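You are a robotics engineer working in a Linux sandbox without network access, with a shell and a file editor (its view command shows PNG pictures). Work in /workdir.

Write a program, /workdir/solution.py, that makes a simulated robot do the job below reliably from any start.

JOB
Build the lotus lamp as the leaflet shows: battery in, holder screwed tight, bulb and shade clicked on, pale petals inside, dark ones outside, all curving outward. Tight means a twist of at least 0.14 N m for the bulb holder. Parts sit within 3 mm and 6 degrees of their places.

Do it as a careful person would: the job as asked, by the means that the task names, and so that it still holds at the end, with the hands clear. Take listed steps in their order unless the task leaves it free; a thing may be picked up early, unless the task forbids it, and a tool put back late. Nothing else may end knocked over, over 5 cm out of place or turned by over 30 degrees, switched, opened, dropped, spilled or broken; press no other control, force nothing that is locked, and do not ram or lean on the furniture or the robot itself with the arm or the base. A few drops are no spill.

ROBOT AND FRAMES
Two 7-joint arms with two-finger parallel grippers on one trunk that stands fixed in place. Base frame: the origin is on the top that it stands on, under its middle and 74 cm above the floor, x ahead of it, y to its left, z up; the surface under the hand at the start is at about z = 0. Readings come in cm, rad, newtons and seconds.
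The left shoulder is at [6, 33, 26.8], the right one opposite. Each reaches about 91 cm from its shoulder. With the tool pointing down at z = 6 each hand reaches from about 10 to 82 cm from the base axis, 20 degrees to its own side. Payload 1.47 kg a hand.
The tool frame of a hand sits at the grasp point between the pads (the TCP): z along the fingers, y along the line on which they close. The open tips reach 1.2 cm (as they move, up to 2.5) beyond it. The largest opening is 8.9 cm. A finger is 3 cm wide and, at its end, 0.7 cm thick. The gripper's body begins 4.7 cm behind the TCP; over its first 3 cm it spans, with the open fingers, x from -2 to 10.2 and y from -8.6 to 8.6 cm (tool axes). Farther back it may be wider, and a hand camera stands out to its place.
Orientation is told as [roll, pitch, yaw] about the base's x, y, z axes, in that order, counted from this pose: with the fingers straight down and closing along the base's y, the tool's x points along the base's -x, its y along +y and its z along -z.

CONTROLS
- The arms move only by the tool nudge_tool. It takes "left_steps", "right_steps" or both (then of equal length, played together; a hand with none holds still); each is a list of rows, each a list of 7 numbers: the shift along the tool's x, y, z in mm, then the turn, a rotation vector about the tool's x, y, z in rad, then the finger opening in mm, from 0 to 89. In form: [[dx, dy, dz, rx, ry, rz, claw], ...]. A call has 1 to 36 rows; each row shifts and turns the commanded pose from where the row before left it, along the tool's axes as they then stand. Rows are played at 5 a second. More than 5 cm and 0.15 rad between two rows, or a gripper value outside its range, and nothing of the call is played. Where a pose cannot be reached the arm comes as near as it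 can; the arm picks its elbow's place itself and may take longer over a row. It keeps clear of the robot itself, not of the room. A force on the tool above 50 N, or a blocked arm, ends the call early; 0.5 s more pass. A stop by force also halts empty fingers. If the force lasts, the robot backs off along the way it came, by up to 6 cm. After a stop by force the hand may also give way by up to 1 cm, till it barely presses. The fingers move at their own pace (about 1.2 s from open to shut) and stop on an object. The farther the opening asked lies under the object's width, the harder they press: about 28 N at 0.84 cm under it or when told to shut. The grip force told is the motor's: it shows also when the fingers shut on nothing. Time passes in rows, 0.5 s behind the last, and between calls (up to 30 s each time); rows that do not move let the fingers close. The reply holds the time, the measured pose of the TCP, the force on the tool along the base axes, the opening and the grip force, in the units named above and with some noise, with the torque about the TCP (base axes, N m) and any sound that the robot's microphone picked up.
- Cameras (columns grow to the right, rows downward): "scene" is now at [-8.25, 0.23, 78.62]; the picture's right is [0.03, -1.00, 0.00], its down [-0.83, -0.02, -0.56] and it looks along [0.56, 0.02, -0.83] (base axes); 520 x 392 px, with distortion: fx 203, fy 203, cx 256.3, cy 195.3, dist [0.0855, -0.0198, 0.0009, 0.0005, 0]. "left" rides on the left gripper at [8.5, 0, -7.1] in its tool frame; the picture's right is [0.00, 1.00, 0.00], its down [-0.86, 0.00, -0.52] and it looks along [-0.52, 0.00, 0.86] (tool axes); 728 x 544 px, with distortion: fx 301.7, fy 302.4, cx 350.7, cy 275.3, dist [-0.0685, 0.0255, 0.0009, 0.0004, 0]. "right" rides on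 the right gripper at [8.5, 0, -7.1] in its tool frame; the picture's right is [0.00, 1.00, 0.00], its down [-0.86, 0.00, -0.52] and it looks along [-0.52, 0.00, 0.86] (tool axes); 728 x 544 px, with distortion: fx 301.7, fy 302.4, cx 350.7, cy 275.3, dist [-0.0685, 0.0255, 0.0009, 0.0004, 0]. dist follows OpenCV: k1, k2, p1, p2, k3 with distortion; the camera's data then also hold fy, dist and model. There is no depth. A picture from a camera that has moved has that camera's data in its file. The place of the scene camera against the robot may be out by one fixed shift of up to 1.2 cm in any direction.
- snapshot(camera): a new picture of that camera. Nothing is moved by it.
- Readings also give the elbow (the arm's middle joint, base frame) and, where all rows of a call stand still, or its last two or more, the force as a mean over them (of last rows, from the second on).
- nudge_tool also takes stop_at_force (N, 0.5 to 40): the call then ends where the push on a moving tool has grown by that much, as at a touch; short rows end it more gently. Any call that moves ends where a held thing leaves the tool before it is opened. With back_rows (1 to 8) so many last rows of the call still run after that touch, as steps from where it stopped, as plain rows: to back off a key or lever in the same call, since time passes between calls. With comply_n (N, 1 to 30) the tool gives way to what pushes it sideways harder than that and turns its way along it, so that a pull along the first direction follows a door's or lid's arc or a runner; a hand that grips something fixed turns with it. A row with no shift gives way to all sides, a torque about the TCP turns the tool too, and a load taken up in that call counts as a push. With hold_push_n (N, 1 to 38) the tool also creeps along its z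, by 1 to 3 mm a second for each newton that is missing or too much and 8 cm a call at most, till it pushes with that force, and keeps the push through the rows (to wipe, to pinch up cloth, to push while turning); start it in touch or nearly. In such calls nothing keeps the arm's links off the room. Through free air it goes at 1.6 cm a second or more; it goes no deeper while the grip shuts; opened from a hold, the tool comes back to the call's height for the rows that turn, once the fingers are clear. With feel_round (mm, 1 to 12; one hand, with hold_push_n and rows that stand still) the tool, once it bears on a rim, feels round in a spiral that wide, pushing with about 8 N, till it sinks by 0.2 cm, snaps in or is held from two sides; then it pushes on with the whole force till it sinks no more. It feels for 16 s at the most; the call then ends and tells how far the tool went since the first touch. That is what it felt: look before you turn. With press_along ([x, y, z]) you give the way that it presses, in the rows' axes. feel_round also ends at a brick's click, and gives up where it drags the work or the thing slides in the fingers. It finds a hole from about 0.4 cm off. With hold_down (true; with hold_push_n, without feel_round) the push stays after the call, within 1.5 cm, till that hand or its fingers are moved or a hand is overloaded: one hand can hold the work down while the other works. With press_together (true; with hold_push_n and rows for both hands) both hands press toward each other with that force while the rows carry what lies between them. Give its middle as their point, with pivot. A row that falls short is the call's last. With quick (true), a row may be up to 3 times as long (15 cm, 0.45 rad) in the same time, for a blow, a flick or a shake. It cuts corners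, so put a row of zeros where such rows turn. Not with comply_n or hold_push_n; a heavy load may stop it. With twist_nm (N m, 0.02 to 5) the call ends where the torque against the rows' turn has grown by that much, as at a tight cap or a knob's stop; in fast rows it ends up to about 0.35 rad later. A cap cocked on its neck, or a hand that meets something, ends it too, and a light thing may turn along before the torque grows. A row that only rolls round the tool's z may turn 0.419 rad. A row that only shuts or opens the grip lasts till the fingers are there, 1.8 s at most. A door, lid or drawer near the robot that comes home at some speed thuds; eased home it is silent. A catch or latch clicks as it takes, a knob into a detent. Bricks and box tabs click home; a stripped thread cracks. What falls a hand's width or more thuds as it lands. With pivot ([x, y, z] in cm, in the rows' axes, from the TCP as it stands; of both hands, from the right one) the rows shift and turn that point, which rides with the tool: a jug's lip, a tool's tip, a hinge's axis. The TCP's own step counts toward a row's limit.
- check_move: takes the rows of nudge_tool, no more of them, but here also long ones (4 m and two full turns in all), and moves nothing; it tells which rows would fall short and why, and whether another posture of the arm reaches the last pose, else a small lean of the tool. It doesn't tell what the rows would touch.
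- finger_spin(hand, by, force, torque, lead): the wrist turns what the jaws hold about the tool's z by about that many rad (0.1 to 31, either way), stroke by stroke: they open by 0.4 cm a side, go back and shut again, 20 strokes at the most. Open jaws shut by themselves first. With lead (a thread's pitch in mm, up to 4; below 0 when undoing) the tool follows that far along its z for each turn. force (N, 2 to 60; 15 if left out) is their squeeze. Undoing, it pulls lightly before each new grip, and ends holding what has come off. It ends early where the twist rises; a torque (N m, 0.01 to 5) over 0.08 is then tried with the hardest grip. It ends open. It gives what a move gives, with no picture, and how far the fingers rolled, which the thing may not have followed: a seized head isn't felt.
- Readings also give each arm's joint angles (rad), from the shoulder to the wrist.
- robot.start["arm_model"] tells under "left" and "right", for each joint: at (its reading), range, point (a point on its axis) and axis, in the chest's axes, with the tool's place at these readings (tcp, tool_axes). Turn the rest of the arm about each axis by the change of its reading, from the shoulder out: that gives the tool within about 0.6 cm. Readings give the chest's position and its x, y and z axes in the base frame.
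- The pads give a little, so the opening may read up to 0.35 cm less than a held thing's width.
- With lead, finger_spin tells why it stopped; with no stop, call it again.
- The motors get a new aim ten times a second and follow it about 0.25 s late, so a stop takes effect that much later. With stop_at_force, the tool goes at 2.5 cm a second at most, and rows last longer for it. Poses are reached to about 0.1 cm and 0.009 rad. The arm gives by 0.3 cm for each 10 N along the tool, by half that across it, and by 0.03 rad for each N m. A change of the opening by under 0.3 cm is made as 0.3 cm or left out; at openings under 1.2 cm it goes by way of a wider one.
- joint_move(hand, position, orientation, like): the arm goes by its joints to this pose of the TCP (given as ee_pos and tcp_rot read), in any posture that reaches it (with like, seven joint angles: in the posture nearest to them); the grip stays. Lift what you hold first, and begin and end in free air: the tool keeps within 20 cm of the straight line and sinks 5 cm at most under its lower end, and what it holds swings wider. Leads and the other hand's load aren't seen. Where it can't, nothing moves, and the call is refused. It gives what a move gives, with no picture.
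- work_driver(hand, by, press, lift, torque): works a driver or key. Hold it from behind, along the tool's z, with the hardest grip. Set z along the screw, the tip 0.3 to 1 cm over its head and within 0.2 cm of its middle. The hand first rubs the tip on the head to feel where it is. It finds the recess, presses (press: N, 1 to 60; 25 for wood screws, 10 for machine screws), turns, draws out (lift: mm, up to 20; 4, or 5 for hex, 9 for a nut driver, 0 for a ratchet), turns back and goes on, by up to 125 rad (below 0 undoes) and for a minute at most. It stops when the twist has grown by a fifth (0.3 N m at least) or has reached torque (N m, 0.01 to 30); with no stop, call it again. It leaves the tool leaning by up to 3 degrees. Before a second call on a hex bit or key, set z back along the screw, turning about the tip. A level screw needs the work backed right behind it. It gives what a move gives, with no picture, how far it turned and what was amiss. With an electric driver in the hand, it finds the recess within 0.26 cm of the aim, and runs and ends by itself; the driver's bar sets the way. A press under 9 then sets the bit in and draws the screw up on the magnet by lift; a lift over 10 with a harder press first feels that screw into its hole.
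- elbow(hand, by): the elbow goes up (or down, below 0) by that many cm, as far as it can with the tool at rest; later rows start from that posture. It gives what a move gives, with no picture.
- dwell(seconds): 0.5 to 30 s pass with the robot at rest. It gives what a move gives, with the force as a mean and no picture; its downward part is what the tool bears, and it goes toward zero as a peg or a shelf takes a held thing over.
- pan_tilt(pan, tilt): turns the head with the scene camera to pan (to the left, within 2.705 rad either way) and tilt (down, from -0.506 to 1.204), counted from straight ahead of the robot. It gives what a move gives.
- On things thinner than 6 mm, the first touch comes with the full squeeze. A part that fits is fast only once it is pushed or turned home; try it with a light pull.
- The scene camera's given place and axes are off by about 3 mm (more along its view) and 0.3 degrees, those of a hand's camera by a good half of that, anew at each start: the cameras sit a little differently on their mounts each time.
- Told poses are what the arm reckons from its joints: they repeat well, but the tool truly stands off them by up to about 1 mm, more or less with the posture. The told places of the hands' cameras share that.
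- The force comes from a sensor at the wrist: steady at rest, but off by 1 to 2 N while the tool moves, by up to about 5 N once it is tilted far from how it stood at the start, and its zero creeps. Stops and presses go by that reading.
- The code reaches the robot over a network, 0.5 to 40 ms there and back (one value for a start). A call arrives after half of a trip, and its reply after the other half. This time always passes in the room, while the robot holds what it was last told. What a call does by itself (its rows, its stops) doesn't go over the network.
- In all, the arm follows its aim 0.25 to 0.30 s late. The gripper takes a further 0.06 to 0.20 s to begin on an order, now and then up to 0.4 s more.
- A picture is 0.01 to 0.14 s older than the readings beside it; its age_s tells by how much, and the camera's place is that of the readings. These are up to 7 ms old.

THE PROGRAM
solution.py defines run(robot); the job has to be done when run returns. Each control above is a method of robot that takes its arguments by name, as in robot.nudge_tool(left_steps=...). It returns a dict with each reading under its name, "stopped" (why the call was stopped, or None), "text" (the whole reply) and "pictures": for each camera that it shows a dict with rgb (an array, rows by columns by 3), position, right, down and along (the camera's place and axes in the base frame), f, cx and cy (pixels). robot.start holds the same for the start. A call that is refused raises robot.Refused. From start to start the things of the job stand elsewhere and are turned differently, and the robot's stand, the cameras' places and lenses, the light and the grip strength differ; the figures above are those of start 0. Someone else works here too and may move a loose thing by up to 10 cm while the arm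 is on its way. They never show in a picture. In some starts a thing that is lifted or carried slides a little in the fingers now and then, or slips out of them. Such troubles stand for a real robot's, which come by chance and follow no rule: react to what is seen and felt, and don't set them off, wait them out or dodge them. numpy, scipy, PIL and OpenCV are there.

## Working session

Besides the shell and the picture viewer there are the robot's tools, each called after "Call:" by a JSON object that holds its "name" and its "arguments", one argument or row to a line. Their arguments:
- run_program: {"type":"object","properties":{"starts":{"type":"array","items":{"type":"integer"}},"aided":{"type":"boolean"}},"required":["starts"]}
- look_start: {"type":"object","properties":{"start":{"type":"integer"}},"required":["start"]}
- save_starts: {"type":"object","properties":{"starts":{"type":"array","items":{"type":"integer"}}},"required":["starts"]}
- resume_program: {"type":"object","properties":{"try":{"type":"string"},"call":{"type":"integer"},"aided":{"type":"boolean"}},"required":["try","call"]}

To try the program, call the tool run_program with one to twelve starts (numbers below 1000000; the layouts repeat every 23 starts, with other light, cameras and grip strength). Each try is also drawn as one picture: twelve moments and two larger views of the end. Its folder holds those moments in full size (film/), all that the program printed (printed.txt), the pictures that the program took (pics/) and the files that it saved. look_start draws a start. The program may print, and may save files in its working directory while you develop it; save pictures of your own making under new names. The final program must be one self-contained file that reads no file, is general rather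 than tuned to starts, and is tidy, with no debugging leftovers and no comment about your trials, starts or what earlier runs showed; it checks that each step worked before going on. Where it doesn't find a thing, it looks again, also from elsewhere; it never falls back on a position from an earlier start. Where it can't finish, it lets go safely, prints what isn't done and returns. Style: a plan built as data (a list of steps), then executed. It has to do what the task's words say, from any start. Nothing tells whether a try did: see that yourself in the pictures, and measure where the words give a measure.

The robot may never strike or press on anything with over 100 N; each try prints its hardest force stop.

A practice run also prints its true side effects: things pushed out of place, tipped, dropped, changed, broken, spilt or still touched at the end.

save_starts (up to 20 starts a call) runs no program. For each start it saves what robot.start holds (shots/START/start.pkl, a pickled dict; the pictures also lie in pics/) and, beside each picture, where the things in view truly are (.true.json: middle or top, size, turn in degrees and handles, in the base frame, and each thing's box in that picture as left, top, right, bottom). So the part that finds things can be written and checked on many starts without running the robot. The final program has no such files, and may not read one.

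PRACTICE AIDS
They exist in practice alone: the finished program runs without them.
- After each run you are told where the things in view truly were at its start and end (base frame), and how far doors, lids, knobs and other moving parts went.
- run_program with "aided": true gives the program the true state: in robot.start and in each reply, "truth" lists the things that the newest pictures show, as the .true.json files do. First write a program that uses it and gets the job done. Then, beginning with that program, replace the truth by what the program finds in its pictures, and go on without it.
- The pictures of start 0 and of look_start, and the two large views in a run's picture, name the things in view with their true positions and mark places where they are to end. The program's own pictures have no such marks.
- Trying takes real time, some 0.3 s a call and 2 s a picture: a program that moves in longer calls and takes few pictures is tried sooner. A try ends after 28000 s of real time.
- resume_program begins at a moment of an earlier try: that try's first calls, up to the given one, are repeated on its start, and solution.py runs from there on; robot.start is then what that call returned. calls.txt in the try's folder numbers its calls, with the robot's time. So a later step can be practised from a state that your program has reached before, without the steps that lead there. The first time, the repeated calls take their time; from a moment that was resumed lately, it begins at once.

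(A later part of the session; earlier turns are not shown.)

```bash
cd /workdir; cat src/10_arms.py
```

```text
# ---------------------------------------------------------------------------- arms

FULL_OPEN = 8.9
CAMERA = frame(np.c_[EY, unit([-0.8567, 0, -0.5156]), unit([-0.5156, 0, 0.8567])], (8.5, 0, -7.1))


def tip_reach(width):
    """How far the fingertips stand beyond the TCP at this opening."""
    return np.sqrt(5.5 ** 2 - (width / 2 - 0.9) ** 2) - 3.0


def hand_balls(width):
    """Balls (x, y, z, radius) round the hand and wrist, in the tool frame."""
    tip, half = tip_reach(width), width / 2
    balls = [(0, 0, -7.8, 4.4), (0, 0, -12, 4.8), (0, 0, -18, 5.0), (0, 0, -24, 6.5),
             (8.7, 0, -7.6, 3.2), (5.5, 0, -11, 2.5)]
    for side in (-1, 1):
        balls += [(0, side * (half + 0.5), tip - 1.2, 1.9), (0, side * (half + 1.2), tip - 3.6, 2.0),
                  (0, side * (half + 2.3), tip - 6.0, 1.9), (0, side * 3.6, -6.8, 2.6)]
    return np.array(balls, float)


class Chain:
    """Kinematics of one arm, for many postures at a time."""

    def __init__(self, model, chest):
        self.at = np.array(model['at'])
        self.low, self.high = np.array(model['range']).T + [[0.1], [-0.1]]
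        self.low[0] = 0.1                     # below this the shoulder's housing sweeps the leaflet
        self.low[3] = 0.55                    # short of the stretched elbow
        self.points = carry(chest, model['point'])
        self.axes = unit(model['axis']) @ chest[:3, :3].T
        self.tool = chest @ frame(spin(unspin(np.array(model['tool_axes']).T)), model['tcp'])
        self.cross = np.array([np.cross(np.eye(3), axis) for axis in self.axes])

    def forward(self, q):
        """Tool poses, joint points and joint axes."""
        angle = (q - self.at)[..., None, None]
        turns = np.eye(3) + np.sin(angle) * self.cross + (1 - np.cos(angle)) * (self.cross @ self.cross)
        points, axes = np.empty((2, len(q), 7, 3))
        rot, offset = np.broadcast_to(np.eye(3), (len(q), 3, 3)), 0.0
        for i in range(7):
            points[:, i], axes[:, i] = rot @ self.points[i] + offset, rot @ self.axes[i]
            rot = rot @ turns[:, i]
            offset = points[:, i] - rot @ self.points[i]
        tools = np.tile(np.eye(4), (len(q), 1, 1))
        tools[:, :3, :3], tools[:, :3, 3] = rot @ self.tool[:3, :3], rot @ self.tool[:3, 3] + offset
        return tools, points, axes

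    def solve(self, goals, seeds, rounds=36, settle=True):
        """Postures near the seeds that reach the goals, and which of them do.

        With settle the spare freedom is used to keep off the joints' ends.
        """
        q, weight = np.array(seeds, float), np.ones(np.shape(seeds))
        lowest = weight * (self.low + 0.4)
        lowest[:, 0] = np.clip(q[:, 0], self.low[0] + 0.1, lowest[:, 0])
        for k in range(rounds + 1):
            tools, points, axes = self.forward(q)
            error = np.c_[(goals[..., :3, 3] - tools[:, :3, 3]) / 25,
                          unspin(goals[..., :3, :3] @ tools[:, :3, :3].transpose(0, 2, 1))]
            if k == rounds:
                break
            jac = np.concatenate([np.cross(axes, tools[:, None, :3, 3] - points) / 25, axes], 2)
            pull = np.zeros_like(q)
            if settle and k < rounds - 6:
                pull = 0.5 * (np.clip(q, lowest, self.high - 0.4) - q)
            weighted = jac * weight[..., None]
            rest = error - np.einsum('nij,ni->nj', jac, pull)
            normal = jac.transpose(0, 2, 1) @ weighted + 3e-4 * np.eye(6)
            step = pull + (weighted @ np.linalg.solve(normal, rest[..., None]))[..., 0]
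            q += step * np.minimum(1, 0.4 / (np.abs(step).max(1, keepdims=True) + 1e-9))
            if settle:
                q[:, 6] = (q[:, 6] + np.pi) % (2 * np.pi) - np.pi
                held = np.clip(q[:, :6], self.low[:6], self.high[:6])
                weight[:, :6] = np.where(held == q[:, :6], 1.0, 0.03)
                q[:, :6] = held
        inside = ((q > self.low - 0.05) & (q < self.high + 0.05)).all(1)
        return q, inside & (np.abs(error).max(1) < 2e-3)

    def strain(self, q):
        """How awkward the postures are."""
        near_end = np.clip(q, self.low + 0.35, self.high - 0.35) - q
        straight_wrist = np.maximum(0, 0.4 - np.abs(q[..., 5]))
        return (20 * (near_end ** 2).sum(-1) + 12 * straight_wrist ** 2 + 0.15 * q[..., 4] ** 2
                + 0.15 * q[..., 2] ** 2 + 0.15 * q[..., 1] ** 2)


class Arm:
    """One arm: its readings, its moves and what it holds."""

    SEEDS = np.array([[q1, 0.2, 0.4 - q1, 1.8, q5, q6, 0.0]
                      for q1 in (0.5, 1.4) for q5, q6 in ((0, 1.2), (1.3, 1.2), (-1.3, 1.2), (0, -0.6))]
                     + [[0.2, -0.5, -0.6, 2.8, -0.5, 0.7, 0.0], [2.6, -1.5, -1.6, 1.2, -1.0, 1.5, 0.0]])
    SLOWNESS = np.array([1, 1, 1, 1, 0.7, 0.7, 0.4])

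    def __init__(self, body, name):
        self.body, self.name = body, name
        self.side = 1 if name == 'left' else -1
        start = body.robot.start
        chest = frame(np.array(start['chest axes']).T, start['chest position'])
        self.chain = Chain(start['arm_model'][name], chest)
        self.offset, self.mount = np.zeros(3), np.eye(4)      # by how much the told tool and camera are off
        self.target = self.pose
        self.opening = min(FULL_OPEN, self.width)
        self.held, self.grasp = None, None                    # the part's pose is given in the tool frame

    def reading(self, key):
        return np.array(self.body.reply[f'{self.name}_{key}'], float)

    pose = property(lambda self: tool_pose(self.reading('ee_pos') + self.offset, *self.reading('tcp_rot')))
    joints = property(lambda self: self.reading('joint angles'))
    width = property(lambda self: float(self.reading('gripper_width')))
    force = property(lambda self: self.reading('wrist_force'))
    torque = property(lambda self: self.reading('wrist_torque'))
    grip_force = property(lambda self: float(self.reading('gripper_force')))
    holds = property(lambda self: self.width > self.opening + 0.12 and self.grip_force > 2.5)
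    other = property(lambda self: self.body.arms['right' if self.name == 'left' else 'left'])

    def balls(self, q, hand=True):
        """Centres and radii of balls round the arm, and round its hand and load, in each posture."""
        tools, points, axes = self.chain.forward(q)
        shoulder, upper, elbow, wrist = (points[:, i] for i in (1, 2, 3, 4))
        back = axes[:, 4] * np.sum(axes[:, 4] * (elbow - wrist), 1, keepdims=True)
        up, inward = unit(upper - shoulder), -self.side * axes[:, 1]
        bulge = [shoulder + 6 * inward + k * up for k in (0, 3, 6, 9, 12, 15)]
        centres = np.stack(bulge + [shoulder + 14 * up, shoulder + 20 * up, elbow + 4 * axes[:, 3], elbow - 4 * axes[:, 3]]
                           + [wrist + back * s for s in (0.8, 0.55, 0.28, 0)], 1)
        radii = np.array([5.9] * 6 + [6.5, 7.0, 9.0, 9.0, 7.0, 6.5, 7.5, 8.0])
        local = hand_balls(max(self.width, self.opening))
        if not hand:
            local = local[2:4]
        elif self.held:
            load = self.held.points[::6]
            local = np.r_[local, np.c_[load, np.full(len(load), 0.5)]]
        placed = local[:, :3] @ tools[:, :3, :3].transpose(0, 2, 1) + tools[:, None, :3, 3]
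        return np.concatenate([centres, placed], 1), np.r_[radii, local[:, 3]]

    def room(self, q, hand=True, other=True):
        """The least gap to the room, the things and the other arm, in each posture."""
        centres, radii = self.balls(q, hand)
        gap = (centres - self.body.corner).min(-1)
        gap = np.minimum(gap, self.body.obstacles.query(centres, distance_upper_bound=15)[0])
        if other:
            theirs, their_radii = self.other.balls(self.other.joints[None])
            between = np.linalg.norm(centres[:, :, None] - theirs[0], axis=-1) - their_radii
            gap = np.minimum(gap, between.min(-1))
        return (gap - radii).min(1)

    def may_reach(self, pose):
        """A quick test that rules out the poses that are too far away."""
        return np.linalg.norm(carry(pose, -26 * EZ) - self.chain.points[1]) < 70.5

    def postures(self, goals, other=False):
        """For each goal the postures that reach it with the arm in the clear, and their costs."""
        seeds = np.r_[self.joints[None], self.SEEDS]
        q = np.tile(seeds, (len(goals), 1))
        wanted = np.repeat(np.array(goals), len(seeds), 0)
        tools, _, axes = self.chain.forward(q)
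        along = np.sum(axes[:, 6] * tools[:, :3, 2], 1)
        mix = tools[:, :3, :3].transpose(0, 2, 1) @ wanted[:, :3, :3]
        q[:, 6] += along * np.arctan2(mix[:, 1, 0] - mix[:, 0, 1], mix[:, 0, 0] + mix[:, 1, 1])
        q, reached = self.chain.solve(wanted, q)
        cost = np.full(len(q), np.inf)
        if reached.any():
            room = self.room(q[reached], hand=False, other=other)
            cost[reached] = np.where(room > 1, self.chain.strain(q[reached]) + 0.3 * np.maximum(0, 3 - room), np.inf)
        return q.reshape(len(goals), -1, 7), cost.reshape(len(goals), -1)

    def follow(self, q, poses):
        """The postures in which straight moves through the poses would leave the arm; None if it can't."""
        path, last = [q], self.chain.forward(q[None])[0][0]
        for pose in poses:
            distance, angle = apart(last, pose)
            count = int(max(distance / 3, angle / 0.15)) + 1
            for k in range(count):
                q, reached = self.chain.solve(blend(last, pose, (k + 1) / count), path[-1][None], 3, settle=False)
                if not reached[0] or np.abs(q[0] - path[-1]).max() > 0.45:
                    return None
                path.append(q[0])
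            last = pose

    def clear(self, path):
        """Whether the postures keep a margin, which may shrink to what there is at the two ends."""
        room = self.room(path)
        tools = self.chain.forward(path)[0][:, :3, 3]
        need = np.full(len(path), 2.0)
        for end in (0, -1):
            need = np.minimum(need, room[end] - 0.3 + 0.15 * np.linalg.norm(tools - tools[end], axis=1))
        return (room >= need).all()

    def swing_clear(self, a, b):
        path = np.linspace(a, b, int(np.abs(b - a).max() / 0.07) + 3)
        tools = self.chain.forward(path)[0][:, :3, 3]
        strays = np.linalg.norm(tools - np.linspace(tools[0], tools[-1], len(tools)), axis=1).max()
        return strays < 18 and tools[:, 2].min() > tools[[0, -1], 2].min() - 4.5 and self.clear(path)

    def route(self, goal):
        """Postures to swing through on the way to the goal posture."""
        start = self.joints
        if self.swing_clear(start, goal):
            return [goal]
        mids = np.array([start + share * (goal - start) for share in (0.5, 0.2, 0.8, 0, 1)])
        tools = self.chain.forward(mids)[0]
        offsets = [(0, 0, 7), (0, 0, 14), (-4, 10, 8), (-6, 22, 12), (6, 8, 10)]
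        wanted = np.array([shift(x, self.side * y, z) @ tool for x, y, z in offsets for tool in tools])
        vias, reached = self.chain.solve(wanted, np.tile(mids, (len(offsets), 1)), 14, settle=False)
        rests = [[0.5, -0.3, -0.4, 2.0, 0, 1.4, q7] for q7 in (start[6], goal[6])]
        vias = np.r_[vias[reached], rests]
        vias = vias[self.room(vias) > 2]
        first = [via for via in vias if self.swing_clear(start, via)]
        last = [via for via in vias if self.swing_clear(via, goal)]
        for a, b in sorted(itertools.product(first, last), key=lambda pair: np.abs(pair[0] - pair[1]).sum())[:80]:
            if np.array_equal(a, b):
                return [a, goal]
            if self.swing_clear(a, b):
                return [a, b, goal]
        return None

    def swing(self, q, pose=None):
        """Goes by the joints to this posture; where the robot finds no way, in shorter legs, the shortest of them straight."""
        pose = self.chain.forward(q[None])[0][0] if pose is None else pose
        angles = Rotation.from_matrix(pose[:3, :3] @ FINGERS_DOWN).as_euler('xyz')
        try:
            stopped = self.body.call('joint_move', hand=self.name, position=(pose[:3, 3] - self.offset).tolist(),
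                                     orientation=angles.tolist(), like=q.tolist())['stopped']
        except Refusal:
            distance, angle = apart(self.pose, pose)
            if distance < 6 and angle < 0.5:
                self.slide(pose, must=True, stop_at_force=8)
            else:
                self.swing((self.joints + q) / 2)
                self.swing(q, pose)
            return
        self.target = pose
        if stopped or apart(self.pose, pose)[0] > 1:
            self.target = self.pose
            raise Trouble(f'the {self.name} arm was stopped on its way: {stopped}')

    def way(self, goal, then=()):
        """Postures to swing through to the goal, none if the straight line will do; None if there is no way.

        The last posture also serves the straight moves that are to follow.
        """
        def serves(q):
            path = self.follow(q, then)
            return path is not None and self.room(path, hand=False, other=False).min() > 0.7

        distance, angle = apart(self.pose, goal)
        if distance < 25 and angle < 1.2:
            path = self.follow(self.joints, [goal])
            if path is not None and self.chain.strain(path[-1]) < 3 and self.clear(path) and serves(path[-1]):
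                return []
        (q,), (cost,) = self.postures([goal], other=True)
        cost = cost + 0.4 * np.abs(q - self.joints) @ self.SLOWNESS
        routes = (self.route(q[i]) for i in np.argsort(cost)[:min(5, np.isfinite(cost).sum())] if serves(q[i]))
        return next(filter(None, routes), None)

    def travel(self, path, opening=None):
        """Goes through free air to the first pose of the path, ready for the rest; whether there was a way."""
        route = self.way(path[0], path[1:])
        if route is None:
            return False
        for q in route:
            self.swing(q, path[0] if q is route[-1] else None)
        if not route or opening not in (None, self.opening):
            self.slide(path[0], opening=opening, must=True)
        return True

    def choose(self, paths, extra=0.0, tries=4, opening=None):
        """Travels to the handiest of these paths and returns its number; None if there is no way to any."""
        q, cost = self.postures([path[0] for path in paths])
        cost = (cost + 0.4 * np.abs(q - self.joints) @ self.SLOWNESS).min(1) + extra
        order = np.argsort(cost)[:min(tries, np.isfinite(cost).sum())]
        return next((i for i in order if self.travel(paths[i], opening)), None)

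    def rest(self):
        """Gets out of the other arm's way."""
        if self.side * self.pose[1, 3] < 30 or self.pose[2, 3] < 24:
            self.choose([[tool_pose((40, 38 * self.side, 28), yaw=yaw)] for yaw in np.arange(0.4, 6, 0.8)], tries=8)

    def watch(self, eye, spot, azimuths=np.arange(0, 6.2, np.pi / 4)):
        """Takes a picture of the spot from the eye, clear above the fingers; None if the arm can't get there."""
        paths = [[aim(np.subtract(spot, eye), heading(azimuth), eye) @ turn(EX, -0.2) @ inverse(CAMERA)]
                 for azimuth in azimuths]
        theirs, radii = self.other.balls(self.other.joints[None])
        ours = hand_balls(FULL_OPEN)
        paths = [path for path in paths if (cdist(carry(path[0], ours[:, :3]), theirs[0]) - radii - ours[:, 3:]).min() > 0.5]
        return None if not paths or self.choose(paths, opening=None if self.held else FULL_OPEN) is None else self.look()

    def rows(self, poses, step=4.0, turn_step=0.14):
        rows, last = [], self.target
        for pose in poses:
            distance, angle = apart(last, pose)
            count = max(1, int(np.ceil(max(distance / step, angle / turn_step))))
            line = [blend(last, pose, k / count) for k in range(count + 1)]
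            for a, b in zip(line, line[1:]):
                move = inverse(a) @ b
                rows.append([*(10 * move[:3, 3]).tolist(), *unspin(move[:3, :3]).tolist(), 10 * self.opening])
            last = pose
        return rows

    def play(self, rows, **options):
        """Plays the rows and returns why they were stopped, or None."""
        for first in range(0, len(rows), 36):
            stopped = self.body.call('nudge_tool', **{f'{self.name}_steps': rows[first:first + 36]}, **options)['stopped']
            if stopped:
                self.target = self.pose
                return stopped
        return None

    def slide(self, *poses, step=4.0, turn_step=0.14, opening=None, must=False, **options):
        """Moves the tool along straight lines and returns why it was stopped, or None."""
        if opening is not None:
            self.opening = float(np.clip(opening, 0, FULL_OPEN))
        rows, self.target = self.rows(poses, step, turn_step), poses[-1]
        stopped = self.play(rows, **options)
        if apart(self.pose, self.target)[0] > 1.2:
            self.target = self.pose
        if must and (stopped or apart(self.pose, poses[-1])[0] > 1.2):
            raise Trouble(f'the {self.name} hand fell short: {stopped}')
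        return stopped

    def ease(self, pose, step=1.5):
        """Moves slowly to a pose in free air, where it shows whether the robot has shifted the target under a load."""
        stopped = self.slide(pose, pose, step=step)
        distance, angle = apart(self.pose, pose)
        if distance > 0.18 or angle > 0.018:
            self.target = self.pose
        return stopped

    def feel(self, goal, force, fine=1.5, step=0.2):
        """Moves to the goal, the last stretch slowly, and returns by how much a touch left it short."""
        start, distance = self.target, max(apart(self.target, goal)[0], 1e-6)
        near = blend(goal, start, min(1.0, fine / distance))
        rows = self.rows([near], 0.5) if distance > fine else []
        self.target = near if rows else start
        rows += self.rows([goal], step)
        self.target = goal
        if not self.play(rows, stop_at_force=force):
            return 0.0
        short = (goal - self.pose)[:3, 3] @ (goal - start)[:3, 3] / distance
        self.target = blend(goal, start, short / distance)
        return short

    def grip(self, opening):
        """Sets the fingers and returns the opening that they reach."""
        self.slide(self.target, opening=opening)
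        return self.width

    def bear(self, goal, force, straight=False):
        """Goes down toward the goal until it bears on something with this force, or something clicks.

        The arm gives sideways under a load; with straight each step makes up for that.
        """
        idle, snaps = self.force[2], self.body.snaps
        if self.feel(goal, 4, 4) > 0.9 and self.force[2] - idle < 1.5:
            self.feel(goal, 4, 4)
        start = self.pose
        for _ in range(int((start - goal)[2, 3] / 0.15 + force / 2) + 2):
            if self.force[2] - idle > force or self.body.snaps > snaps or self.pose[2, 3] < goal[2, 3] + 0.12:
                break
            stray = (start - self.pose)[:3, 3] * (0.8, 0.8, 0) * straight
            target = shift(*stray - 0.15 * EZ) @ self.target
            rows, self.target = self.rows([target, target]), target
            self.play(rows)

    def feel_round(self):
        """Presses lightly downward and feels round for a hole."""
        self.play(self.rows([self.target] * 3), hold_push_n=8, feel_round=4, press_along=(-self.pose[2, :3]).tolist())
        self.target = self.pose

    def roll_room(self):
        """By how much the wrist can still turn the tool about its z axis."""
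        tools, _, axes = self.chain.forward(self.joints[None])
        return self.chain.high[6] - self.joints[6] * np.sign(axes[0, 6] @ tools[0, :3, 2])

    def check(self):
        if not self.holds:
            raise Trouble(f'the {self.held.kind.name} has slipped out of the {self.name} hand')

    def make_out(self, views):
        """Finds how the part sits in the hand; whether the views show it."""
        self.check()
        views, play = [view.within(self.pose, 0.04 if view.camera == self.name else 0.12) for view in views], (0.5, 0.15)
        seeds = [self.held] + [fit_in_hand(self.held, [view], play) for view in views if len(views) > 1]
        fit = foremost([fit_in_hand(seed, views, play) for seed in seeds], 0.04)
        if fit.support > 0.3:
            self.held = fit
        return fit.support > 0.3

    def measure(self, views):
        if not self.make_out(views):
            raise Trouble(f'the {self.held.kind.name} in the {self.name} hand is not to be made out')

    def steady(self, view, least):
        """Whether the hand's own view shows, with at least this support, that the part hasn't slid in the fingers."""
        self.check()
        near, far = (fit_in_hand(self.held, [view.within(self.pose, 0.04)], play) for play in ((0.1, 0.02), (0.4, 0.1)))
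        slid = apart(far.pose, self.held.pose)[0] > 0.4 and far.support > near.support + 0.08
        self.held = near
        return not slid and max(near.support, far.support) > least

    def look(self):
        """A picture of the hand's camera, without what the two hands hide."""
        view = View(self.body.robot.snapshot(camera=self.name)['pictures'][self.name], self.offset, self.mount)
        for arm in (self, self.other):
            if np.linalg.norm(arm.pose[:3, 3] - view.place) < 30:
                view.add_hand(arm.pose, arm.width, arm is self)
        view.camera = self.name
        view.balance(self.body.wood)
        return view


class Body:
    """The robot: its latest reply, its two arms, and the points and the corner of the room that they keep clear of."""

    def __init__(self, robot):
        self.robot, self.reply, self.snaps = robot, robot.start, 0
        self.obstacles, self.corner, self.wood = None, None, np.zeros((0, 3))
        self.arms = {name: Arm(self, name) for name in ('left', 'right')}

    def call(self, control, **arguments):
        try:
            self.reply = getattr(self.robot, control)(**arguments)
        except self.robot.Refused as refusal:
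            raise Refusal(f'{control} was refused: {refusal}') from refusal
        self.snaps += 'snap' in str(self.reply.get('heard'))
        return self.reply
```

```bash
cd /workdir; ls runs | tail -20; grep -v -E "best_of|snap " runs/045_start231/log.txt | cut -c1-170 | tail -75; cat dev/t_st.py; cat dev/t_53.py
```

```text
040_start126
040_start129
040_start130
040_start135
044_start1002
044_start117
044_start125
044_start139
045_start231
045_start232
045_start233
045_start235
045_start236
045_start239
045_start240
045_start241
045_start244
045_start245
045_start249
045_start250
#672 t1051.7 nudge R [22.94, -27.24, 12.01] [0.0, -0.349, -2.62] F[-0.4, -0.1, -1.2] w3.0 g0.0 T0.03 q[ 0.56 -0.61 -0.19  2.87 -0.15  1.22 -0.02]  
#673 t1054.8 joint R [29.47, -24.48, 22.24] [0.169, 0.224, 1.628] F[0.1, -0.1, -1.0] w3.0 g0.0 T0.02 q[ 0.52 -0.56 -0.04  2.54 -0.15  1.41  2.06]  
#674 t1056.6 nudge R [29.47, -24.48, 22.23] [0.169, 0.224, 1.628] F[0.0, 0.0, -0.9] w8.88 g0.1 T0.02 q[ 0.52 -0.56 -0.04  2.54 -0.15  1.41  2.06]  
#676 t1058.5 nudge R [34.26, -26.28, 23.65] [0.136, 0.033, 2.405] F[-0.2, -0.2, -0.4] w8.88 g0.0 T0.02 q[ 0.65 -0.57 -0.29  2.5  -0.25  1.32  1.23]  
#678 t1060.4 nudge R [32.76, -18.13, 23.72] [0.101, 0.021, -3.103] F[0.3, 0.3, -0.6] w8.88 g0.0 T0.0 q[ 0.9  -0.57 -0.28  2.51 -0.26  1.24  0.73]  
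#680 t1062.2 nudge R [25.42, -14.2, 21.89] [0.204, 0.297, 2.426] F[0.3, 0.1, -1.0] w8.88 g0.0 T0.0 q[ 0.83 -0.5   0.14  2.52 -0.21  1.35  1.76]  
RES stock [ 28.33 -24.14] [0, 0, 0, 0, 1, 8] cpu92 mem239
RES dragged True
RES drag pale petal [ 25.88 -23.72   0.51] n681
#682 t1066.3 joint R [32.08, -30.03, 27.12] [0.344, -0.087, -3.02] F[0.4, 0.2, -1.0] w8.88 g0.1 T0.0 q[ 0.59 -0.64 -0.15  2.47 -0.38  1.52  0.4 ]  
#683 t1068.0 joint R [23.31, -28.04, 11.93] [-0.002, -0.351, -2.093] F[0.3, 0.0, -0.8] w8.88 g0.0 T0.02 q[ 0.64 -0.66 -0.16  2.91 -0.28  1.22 -0.37]  
#684 t1069.5 nudge R [23.34, -28.02, 11.94] [-0.002, -0.351, -2.093] F[0.0, 0.1, -1.0] w2.96 g0.2 T0.02 q[ 0.64 -0.66 -0.16  2.91 -0.28  1.22 -0.37]  
#685 t1070.5 nudge R [23.28, -28.07, 7.02] [-0.004, -0.353, -2.093] F[0.0, 0.4, -1.0] w2.96 g0.0 T0.04 q[ 0.63 -0.5  -0.18  2.98 -0.32  0.99 -0.34]  
#686 t1073.7 nudge R [23.28, -28.05, 2.93] [-0.002, -0.351, -2.093] F[0.0, -0.3, -0.9] w2.96 g0.1 T0.02 q[ 0.61 -0.3  -0.18  3.   -0.36  0.77 -0.3 ] {'stop_at_force': 3} 
RES   feel short0.00 F[ 0.  -0.3 -0.9]
#687 t1076.5 nudge R [24.88, -25.27, 2.98] [-0.002, -0.353, -2.095] F[-1.9, -1.7, 0.7] w2.92 g0.0 T-0.01 q[ 0.66 -0.2  -0.15  2.91 -0.3   0.76 -0.28] {'stop_at_force': 6}
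RES   feel short0.00 F[-1.9 -1.7  0.7]
#688 t1077.3 nudge R [24.73, -25.65, 2.99] [-0.002, -0.349, -2.093] F[0.0, -0.5, -0.7] w2.96 g0.1 T0.02 q[ 0.66 -0.22 -0.15  2.93 -0.3   0.76 -0.28]  
#689 t1079.1 nudge R [24.66, -25.66, 11.96] [0.0, -0.349, -2.093] F[0.2, 0.0, -0.8] w2.96 g0.1 T0.0 q[ 0.66 -0.55 -0.12  2.84 -0.24  1.17 -0.35]  
#690 t1082.6 joint R [28.92, -22.99, 22.43] [0.227, 0.22, 1.649] F[0.2, 0.0, -0.9] w2.96 g0.0 T0.01 q[ 0.63 -0.51 -0.1   2.49 -0.14  1.46  2.1 ]  
#691 t1084.4 nudge R [28.91, -22.97, 22.39] [0.227, 0.22, 1.649] F[-0.2, 0.0, -1.3] w8.88 g0.1 T0.03 q[ 0.63 -0.51 -0.1   2.49 -0.14  1.46  2.1 ]  
#693 t1086.3 nudge R [33.85, -24.83, 24.02] [0.171, -0.007, 2.419] F[-0.1, 0.3, -0.7] w8.88 g0.0 T0.02 q[ 0.74 -0.53 -0.33  2.44 -0.23  1.37  1.25]  
#695 t1088.1 nudge R [32.35, -16.58, 24.19] [0.096, -0.033, -3.103] F[-0.3, 0.0, -0.5] w8.88 g0.1 T0.01 q[ 0.98 -0.52 -0.32  2.44 -0.22  1.29  0.74]  
#697 t1090.0 nudge R [24.96, -12.66, 22.17] [0.236, 0.253, 2.436] F[0.7, -0.2, -1.2] w8.88 g0.1 T-0.01 q[ 0.91 -0.44  0.08  2.46 -0.19  1.39  1.77]  
RES stock [ 26.5  -22.64] [0, 0, 0, 0, 0, 8] cpu95 mem239
RES dragged True
pale petal in socket 8: no pale petal is to be seen
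RES !!!! Missing no pale petal is to be seen 
#699 t1093.2 nudge R [31.49, -1.63, 20.97] [0.073, 0.251, 2.538] F[0.6, -0.3, -1.0] w8.88 g0.1 T0.01 q[ 0.89 -0.13  0.12  2.24 -0.26  1.13  1.74]  
#701 t1094.7 nudge R [31.45, -17.69, 20.95] [0.067, 0.25, 2.536] F[0.3, -0.5, -0.7] w8.88 g0.1 T0.01 q[ 0.82 -0.6  -0.09  2.64 -0.34  1.13  1.52]  
#703 t1097.0 joint R [47.81, -7.9, 42.8] [-1.07, 0.25, 2.537] F[-1.5, 1.1, -0.4] w8.88 g0.1 T-0.33 q[ 0.66 -0.55 -0.11  2.45  0.86  0.27  0.27]  
#704 t1100.0 joint R [31.57, -31.69, 20.97] [0.065, 0.255, 2.534] F[0.1, 0.0, -0.7] w8.88 g0.1 T0.01 q[ 1.29 -0.45 -0.71  2.46  2.51 -1.09 -1.59]  
#706 t1101.7 nudge R [41.43, -29.01, 20.48] [0.005, 0.333, -3.14] F[0.1, 0.0, -0.7] w8.88 g0.1 T0.0 q[ 1.6  -0.47 -1.09  2.3   2.38 -0.9  -2.21]  
#708 t1103.8 nudge R [41.4, -12.95, 20.42] [0.002, 0.337, -3.141] F[0.4, -0.4, -1.0] w8.88 g0.1 T0.0 q[ 2.6  -0.26 -1.74  2.06  2.48 -0.91 -1.93]  
#710 t1106.9 joint R [55.14, 2.8, 40.15] [-0.655, 0.894, -3.118] F[-1.3, 1.7, -0.2] w8.88 g0.0 T-0.33 q[ 1.44 -0.15 -0.74  2.16  0.58  0.06 -0.25]  
#711 t1108.7 joint R [42.6, 0.53, 20.44] [0.0, 0.34, -2.47] F[-0.7, 0.2, -0.4] w8.88 g0.0 T-0.04 q[ 1.85 -0.19 -1.09  2.32 -0.34  0.59  0.33]  
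#713 t1110.3 nudge R [52.4, -4.94, 19.97] [0.0, 0.441, 3.138] F[1.0, 0.2, -0.5] w8.88 g0.1 T-0.02 q[ 1.68  0.13 -1.09  2.19 -0.26  0.54  0.82]  
#715 t1112.0 nudge R [53.41, -17.65, 20.03] [-0.066, 0.417, 2.489] F[0.2, -0.1, -1.3] w8.88 g0.1 T0.0 q[ 1.73 -0.1  -1.29  2.24 -0.64  0.76  1.5 ]  
#717 t1113.6 joint R [53.42, -31.63, 20.0] [-0.064, 0.417, 2.494] F[0.2, -0.4, -0.9] w8.88 g0.0 T0.03 q[ 1.21 -0.31 -1.07  2.38 -0.82  0.72  1.33]  
#719 t1115.3 joint R [39.92, -37.98, 28.04] [0.0, 0.002, 1.999] F[-0.5, 0.1, -0.4] w8.88 g0.2 T0.01 q[ 0.45 -0.53 -0.48  2.32 -0.25  1.31  1.23]  
#720 t1116.7 joint L [30.5, 8.89, 21.09] [-0.005, 0.239, 3.14] F[-0.2, -1.3, 0.1] w8.88 g0.1 T0.03 q[ 0.79 -0.54  0.08  2.64 -0.18  0.9   0.97]  
#722 t1118.2 joint L [31.71, 21.49, 20.97] [-0.061, 0.253, -2.492] F[0.1, -1.1, -0.2] w8.88 g0.1 T0.03 q[ 0.84 -0.7  -0.19  2.7  -0.42  1.17  1.52]  
#724 t1119.5 joint L [31.99, 29.21, 29.81] [-0.058, 0.286, -2.487] F[0.1, -1.1, -0.3] w8.88 g0.1 T0.03 q[ 0.89 -0.94 -0.32  2.55 -0.55  1.51  1.4 ]  
#725 t1120.7 joint L [31.66, 35.44, 20.99] [-0.065, 0.257, -2.494] F[-0.3, -1.3, 0.0] w8.88 g0.1 T0.02 q[ 0.97 -1.21 -0.65  2.78 -0.87  1.52  1.43]  
#727 t1123.0 nudge L [42.62, 29.54, 20.45] [-0.005, 0.34, -2.471] F[-0.4, -1.2, -0.3] w8.88 g0.0 T0.03 q[ 1.26 -0.78 -0.88  2.56 -0.98  1.2   1.59]  
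#729 t1124.6 nudge L [41.37, 17.01, 20.47] [0.0, 0.339, -3.14] F[-0.1, -1.4, 0.1] w8.88 g0.1 T0.06 q[ 1.55 -0.78 -0.94  2.57 -1.    1.05  1.21]  
#731 t1126.2 nudge L [52.37, 8.96, 19.96] [0.002, 0.436, -3.14] F[-0.5, -2.0, 0.0] w8.88 g0.1 T0.11 q[ 2.15 -0.36 -1.54  2.22 -0.92  0.75  1.19]  
#733 t1127.9 nudge L [53.57, 21.48, 20.03] [0.066, 0.415, -2.452] F[-0.4, -1.7, -0.3] w8.88 g0.1 T0.07 q[ 1.76 -0.3  -1.35  2.26 -0.86  0.87  1.61]  
#735 t1129.5 nudge L [53.49, 35.5, 20.02] [0.068, 0.414, -2.452] F[-0.3, -1.3, -0.5] w8.88 g0.1 T0.05 q[ 1.38 -0.55 -1.26  2.35 -1.07  0.89  1.43]  
RES stock [43.06  2.  ] [0, 0, 0, 0, 0, 8] cpu105 mem257
pale petal in socket 8: no pale petal is to be seen
RES !!!! Missing no pale petal is to be seen 
#737 t1140.3 nudge L [40.07, 37.87, 28.01] [0.004, 0.004, -1.882] F[0.4, -1.2, 0.0] w8.88 g0.1 T0.0 q[ 1.04 -0.82 -0.86  2.29 -0.59  1.48  1.69]  
#738 t1141.7 joint R [30.5, -6.94, 23.97] [0.004, 0.248, 3.142] F[-0.1, -0.3, -0.4] w8.88 g0.0 T0.01 q[ 0.99 -0.51 -0.06  2.53 -0.27  0.99  1.07]  
#740 t1143.4 nudge R [31.56, -19.68, 23.86] [0.056, 0.267, 2.531] F[0.0, 0.0, -0.6] w8.88 g0.0 T0.0 q[ 0.74 -0.69 -0.05  2.62 -0.32  1.21  1.44]  
#742 t1145.0 nudge R [42.46, -27.66, 23.5] [0.003, 0.338, 2.515] F[0.1, 0.6, -1.0] w8.88 g0.0 T-0.03 q[ 0.6  -0.53 -0.29  2.56 -0.52  0.96  1.24]  
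#744 t1146.7 nudge R [41.35, -14.88, 23.47] [0.003, 0.341, -3.14] F[0.0, 0.5, -0.5] w8.88 g0.1 T-0.03 q[ 0.86 -0.47 -0.29  2.54 -0.44  0.81  0.85]  
#746 t1148.3 nudge R [41.4, 2.05, 23.45] [0.004, 0.339, 3.14] F[0.3, 0.1, -0.9] w8.88 g0.0 T-0.01 q[ 0.96 -0.05 -0.08  2.16 -0.36  0.85  1.09]  
#748 t1149.8 nudge R [52.26, -6.95, 22.98] [0.003, 0.429, -3.138] F[-0.3, 0.7, -0.7] w8.88 g0.1 T-0.06 q[ 0.8  -0.02 -0.22  2.18 -0.39  0.65  0.85]  
#750 t1151.5 nudge R [53.35, -19.67, 23.12] [-0.057, 0.412, 2.496] F[0.2, 0.1, -0.7] w8.88 g0.2 T0.0 q[ 0.66 -0.1  -0.27  2.23 -0.5   0.8   1.34]  
#752 t1152.9 nudge R [53.35, -33.73, 23.12] [-0.057, 0.412, 2.498] F[0.4, -0.8, -0.9] w8.88 g0.1 T0.02 q[ 0.6  -0.23 -0.52  2.36 -0.54  0.69  1.07]  
#754 t1154.6 nudge R [39.94, -37.93, 28.04] [-0.002, 0.003, 1.998] F[0.2, 0.1, -0.4] w8.88 g0.1 T0.0 q[ 0.5  -0.55 -0.52  2.32 -0.27  1.31  1.26]  
#755 t1156.9 joint L [31.83, 7.55, 23.95] [-0.059, 0.269, -2.49] F[0.3, -1.2, -0.1] w8.88 g0.0 T0.04 q[ 1.17 -0.33 -0.21  2.34 -0.35  1.23  1.77]  
#757 t1158.5 nudge L [31.83, 23.51, 23.89] [-0.059, 0.269, -2.488] F[0.1, -1.0, -0.4] w8.88 g0.1 T0.02 q[ 0.99 -0.81 -0.33  2.65 -0.53  1.33  1.56]  
#759 t1160.8 joint L [31.76, 37.48, 23.91] [-0.06, 0.272, -2.492] F[0.2, -1.3, -0.3] w8.88 g0.1 T0.04 q[ 1.07 -1.33 -0.65  2.71 -0.92  1.71  1.44]  
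#761 t1162.2 nudge L [42.66, 31.48, 23.46] [-0.012, 0.337, -2.471] F[0.3, -1.5, -0.3] w8.88 g0.1 T0.04 q[ 1.37 -0.97 -0.9   2.5  -1.05  1.44  1.6 ]  
#763 t1163.9 nudge L [41.49, 18.97, 23.49] [-0.004, 0.338, -3.142] F[0.1, -1.7, 0.2] w8.88 g0.1 T0.07 q[ 1.65 -1.   -0.93  2.52 -1.07  1.3   1.22]  
#765 t1165.3 nudge L [52.41, 10.98, 23.08] [0.0, 0.431, -3.14] F[-0.4, -1.7, 0.2] w8.88 g0.0 T0.09 q[ 2.1  -0.72 -1.34  2.18 -1.17  1.09  1.27]  
#767 t1167.0 nudge L [53.59, 23.54, 23.12] [0.059, 0.407, -2.449] F[0.0, -1.2, 0.0] w8.88 g0.0 T0.06 q[ 1.82 -0.65 -1.28  2.19 -1.09  1.2   1.69]  
#769 t1168.5 nudge L [53.48, 37.51, 23.11] [0.059, 0.405, -2.452] F[0.0, -1.5, -0.1] w8.88 g0.0 T0.07 q[ 1.47 -0.85 -1.21  2.28 -1.21  1.21  1.44]  
RES stock [43.06  2.  ] [0, 0, 0, 0, 0, 8] cpu115 mem257
pale petal in socket 8: no pale petal is to be seen
RES !!!! Missing no pale petal is to be seen 
gave up early
RES end cpu115 mem257
"""load a logged state into the fake robot"""
src=open('/workdir/dev/t_plan.py').read().split("V='v'")[0]; exec(src); V=True; G=[]
def state(run,n=None,title=None):
    ss=stream(f'/workdir/runs/{run}/states.pk'); s=ss[-1] if n is None else [s for s in ss if s['n']>=n][0]
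    f=Fake(int(run.split('start')[1])%23,False);B=Builder(f);b=B.bench;un=lambda t:t and Thing(KD[t[0]],t[1],t[2])
    b.base=s['base'];b.board=s.get('board',stream(f'/workdir/runs/{run}/states.pk')[0]['base']);b.loose=[un(t) for t in s['loose']];B.done={st:un(s['done'][st.title]) for st in PLAN if st.title in s['done']};b.fitted=list(B.done.values());b.surveyed=b.fresh=True;b.update()
    for a in b.arms:
        _,_,T,op,held,g=s['arms'][a.name];q,c=a.postures([T]);f.set(a.name,q[0][c[0].argmin()],T);B.body.reply=f.r;a.target=T
        a.held,a.grasp=un(held),g and Grasp(**g);a.opening=op;f.r[a.name+'_gripper_width']=op
    return B,next((st for st in PLAN if st not in B.done),None)
def diagnose(B,st):
    b=B.bench
    for t in b.loose:
        if t.kind is st.kind:
            gp=list(grasp_poses(t,b.floor));gs=rank_grasps(t,b.solids(t),b.floor)
            print(t.kind.name,t.middle,'axis',t.pose[:3,2],'low',t.points[:,2].min().round(2),'poses',len(gp),'ranked',len(gs),'second',sum(g.by_end or next(second_grasps(t.kind,g),None) is not None for g in gs),'covers',len(covering(t,b.loose)))
            if gs: print('   merits',np.round([g.merit for g in gs[:5]],2),'reach',[np.isfinite(a.postures([g.pose for g in gs[:60]])[1].min(1)).sum() for a in b.arms])
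exec(open('t_st.py').read())
run=sys.argv[1];B,st=state(run,int(sys.argv[2]));R=Run(run)
diagnose(B,st)
for t in R.things:
    if t['tag']=='stock' and int(sys.argv[2])<t['n']<int(sys.argv[3]):
        B.bench.loose=[Thing(KD[a],T,s) for a,T,s in t['loose']];B.bench.update();print(t['n']);diagnose(B,st)
```

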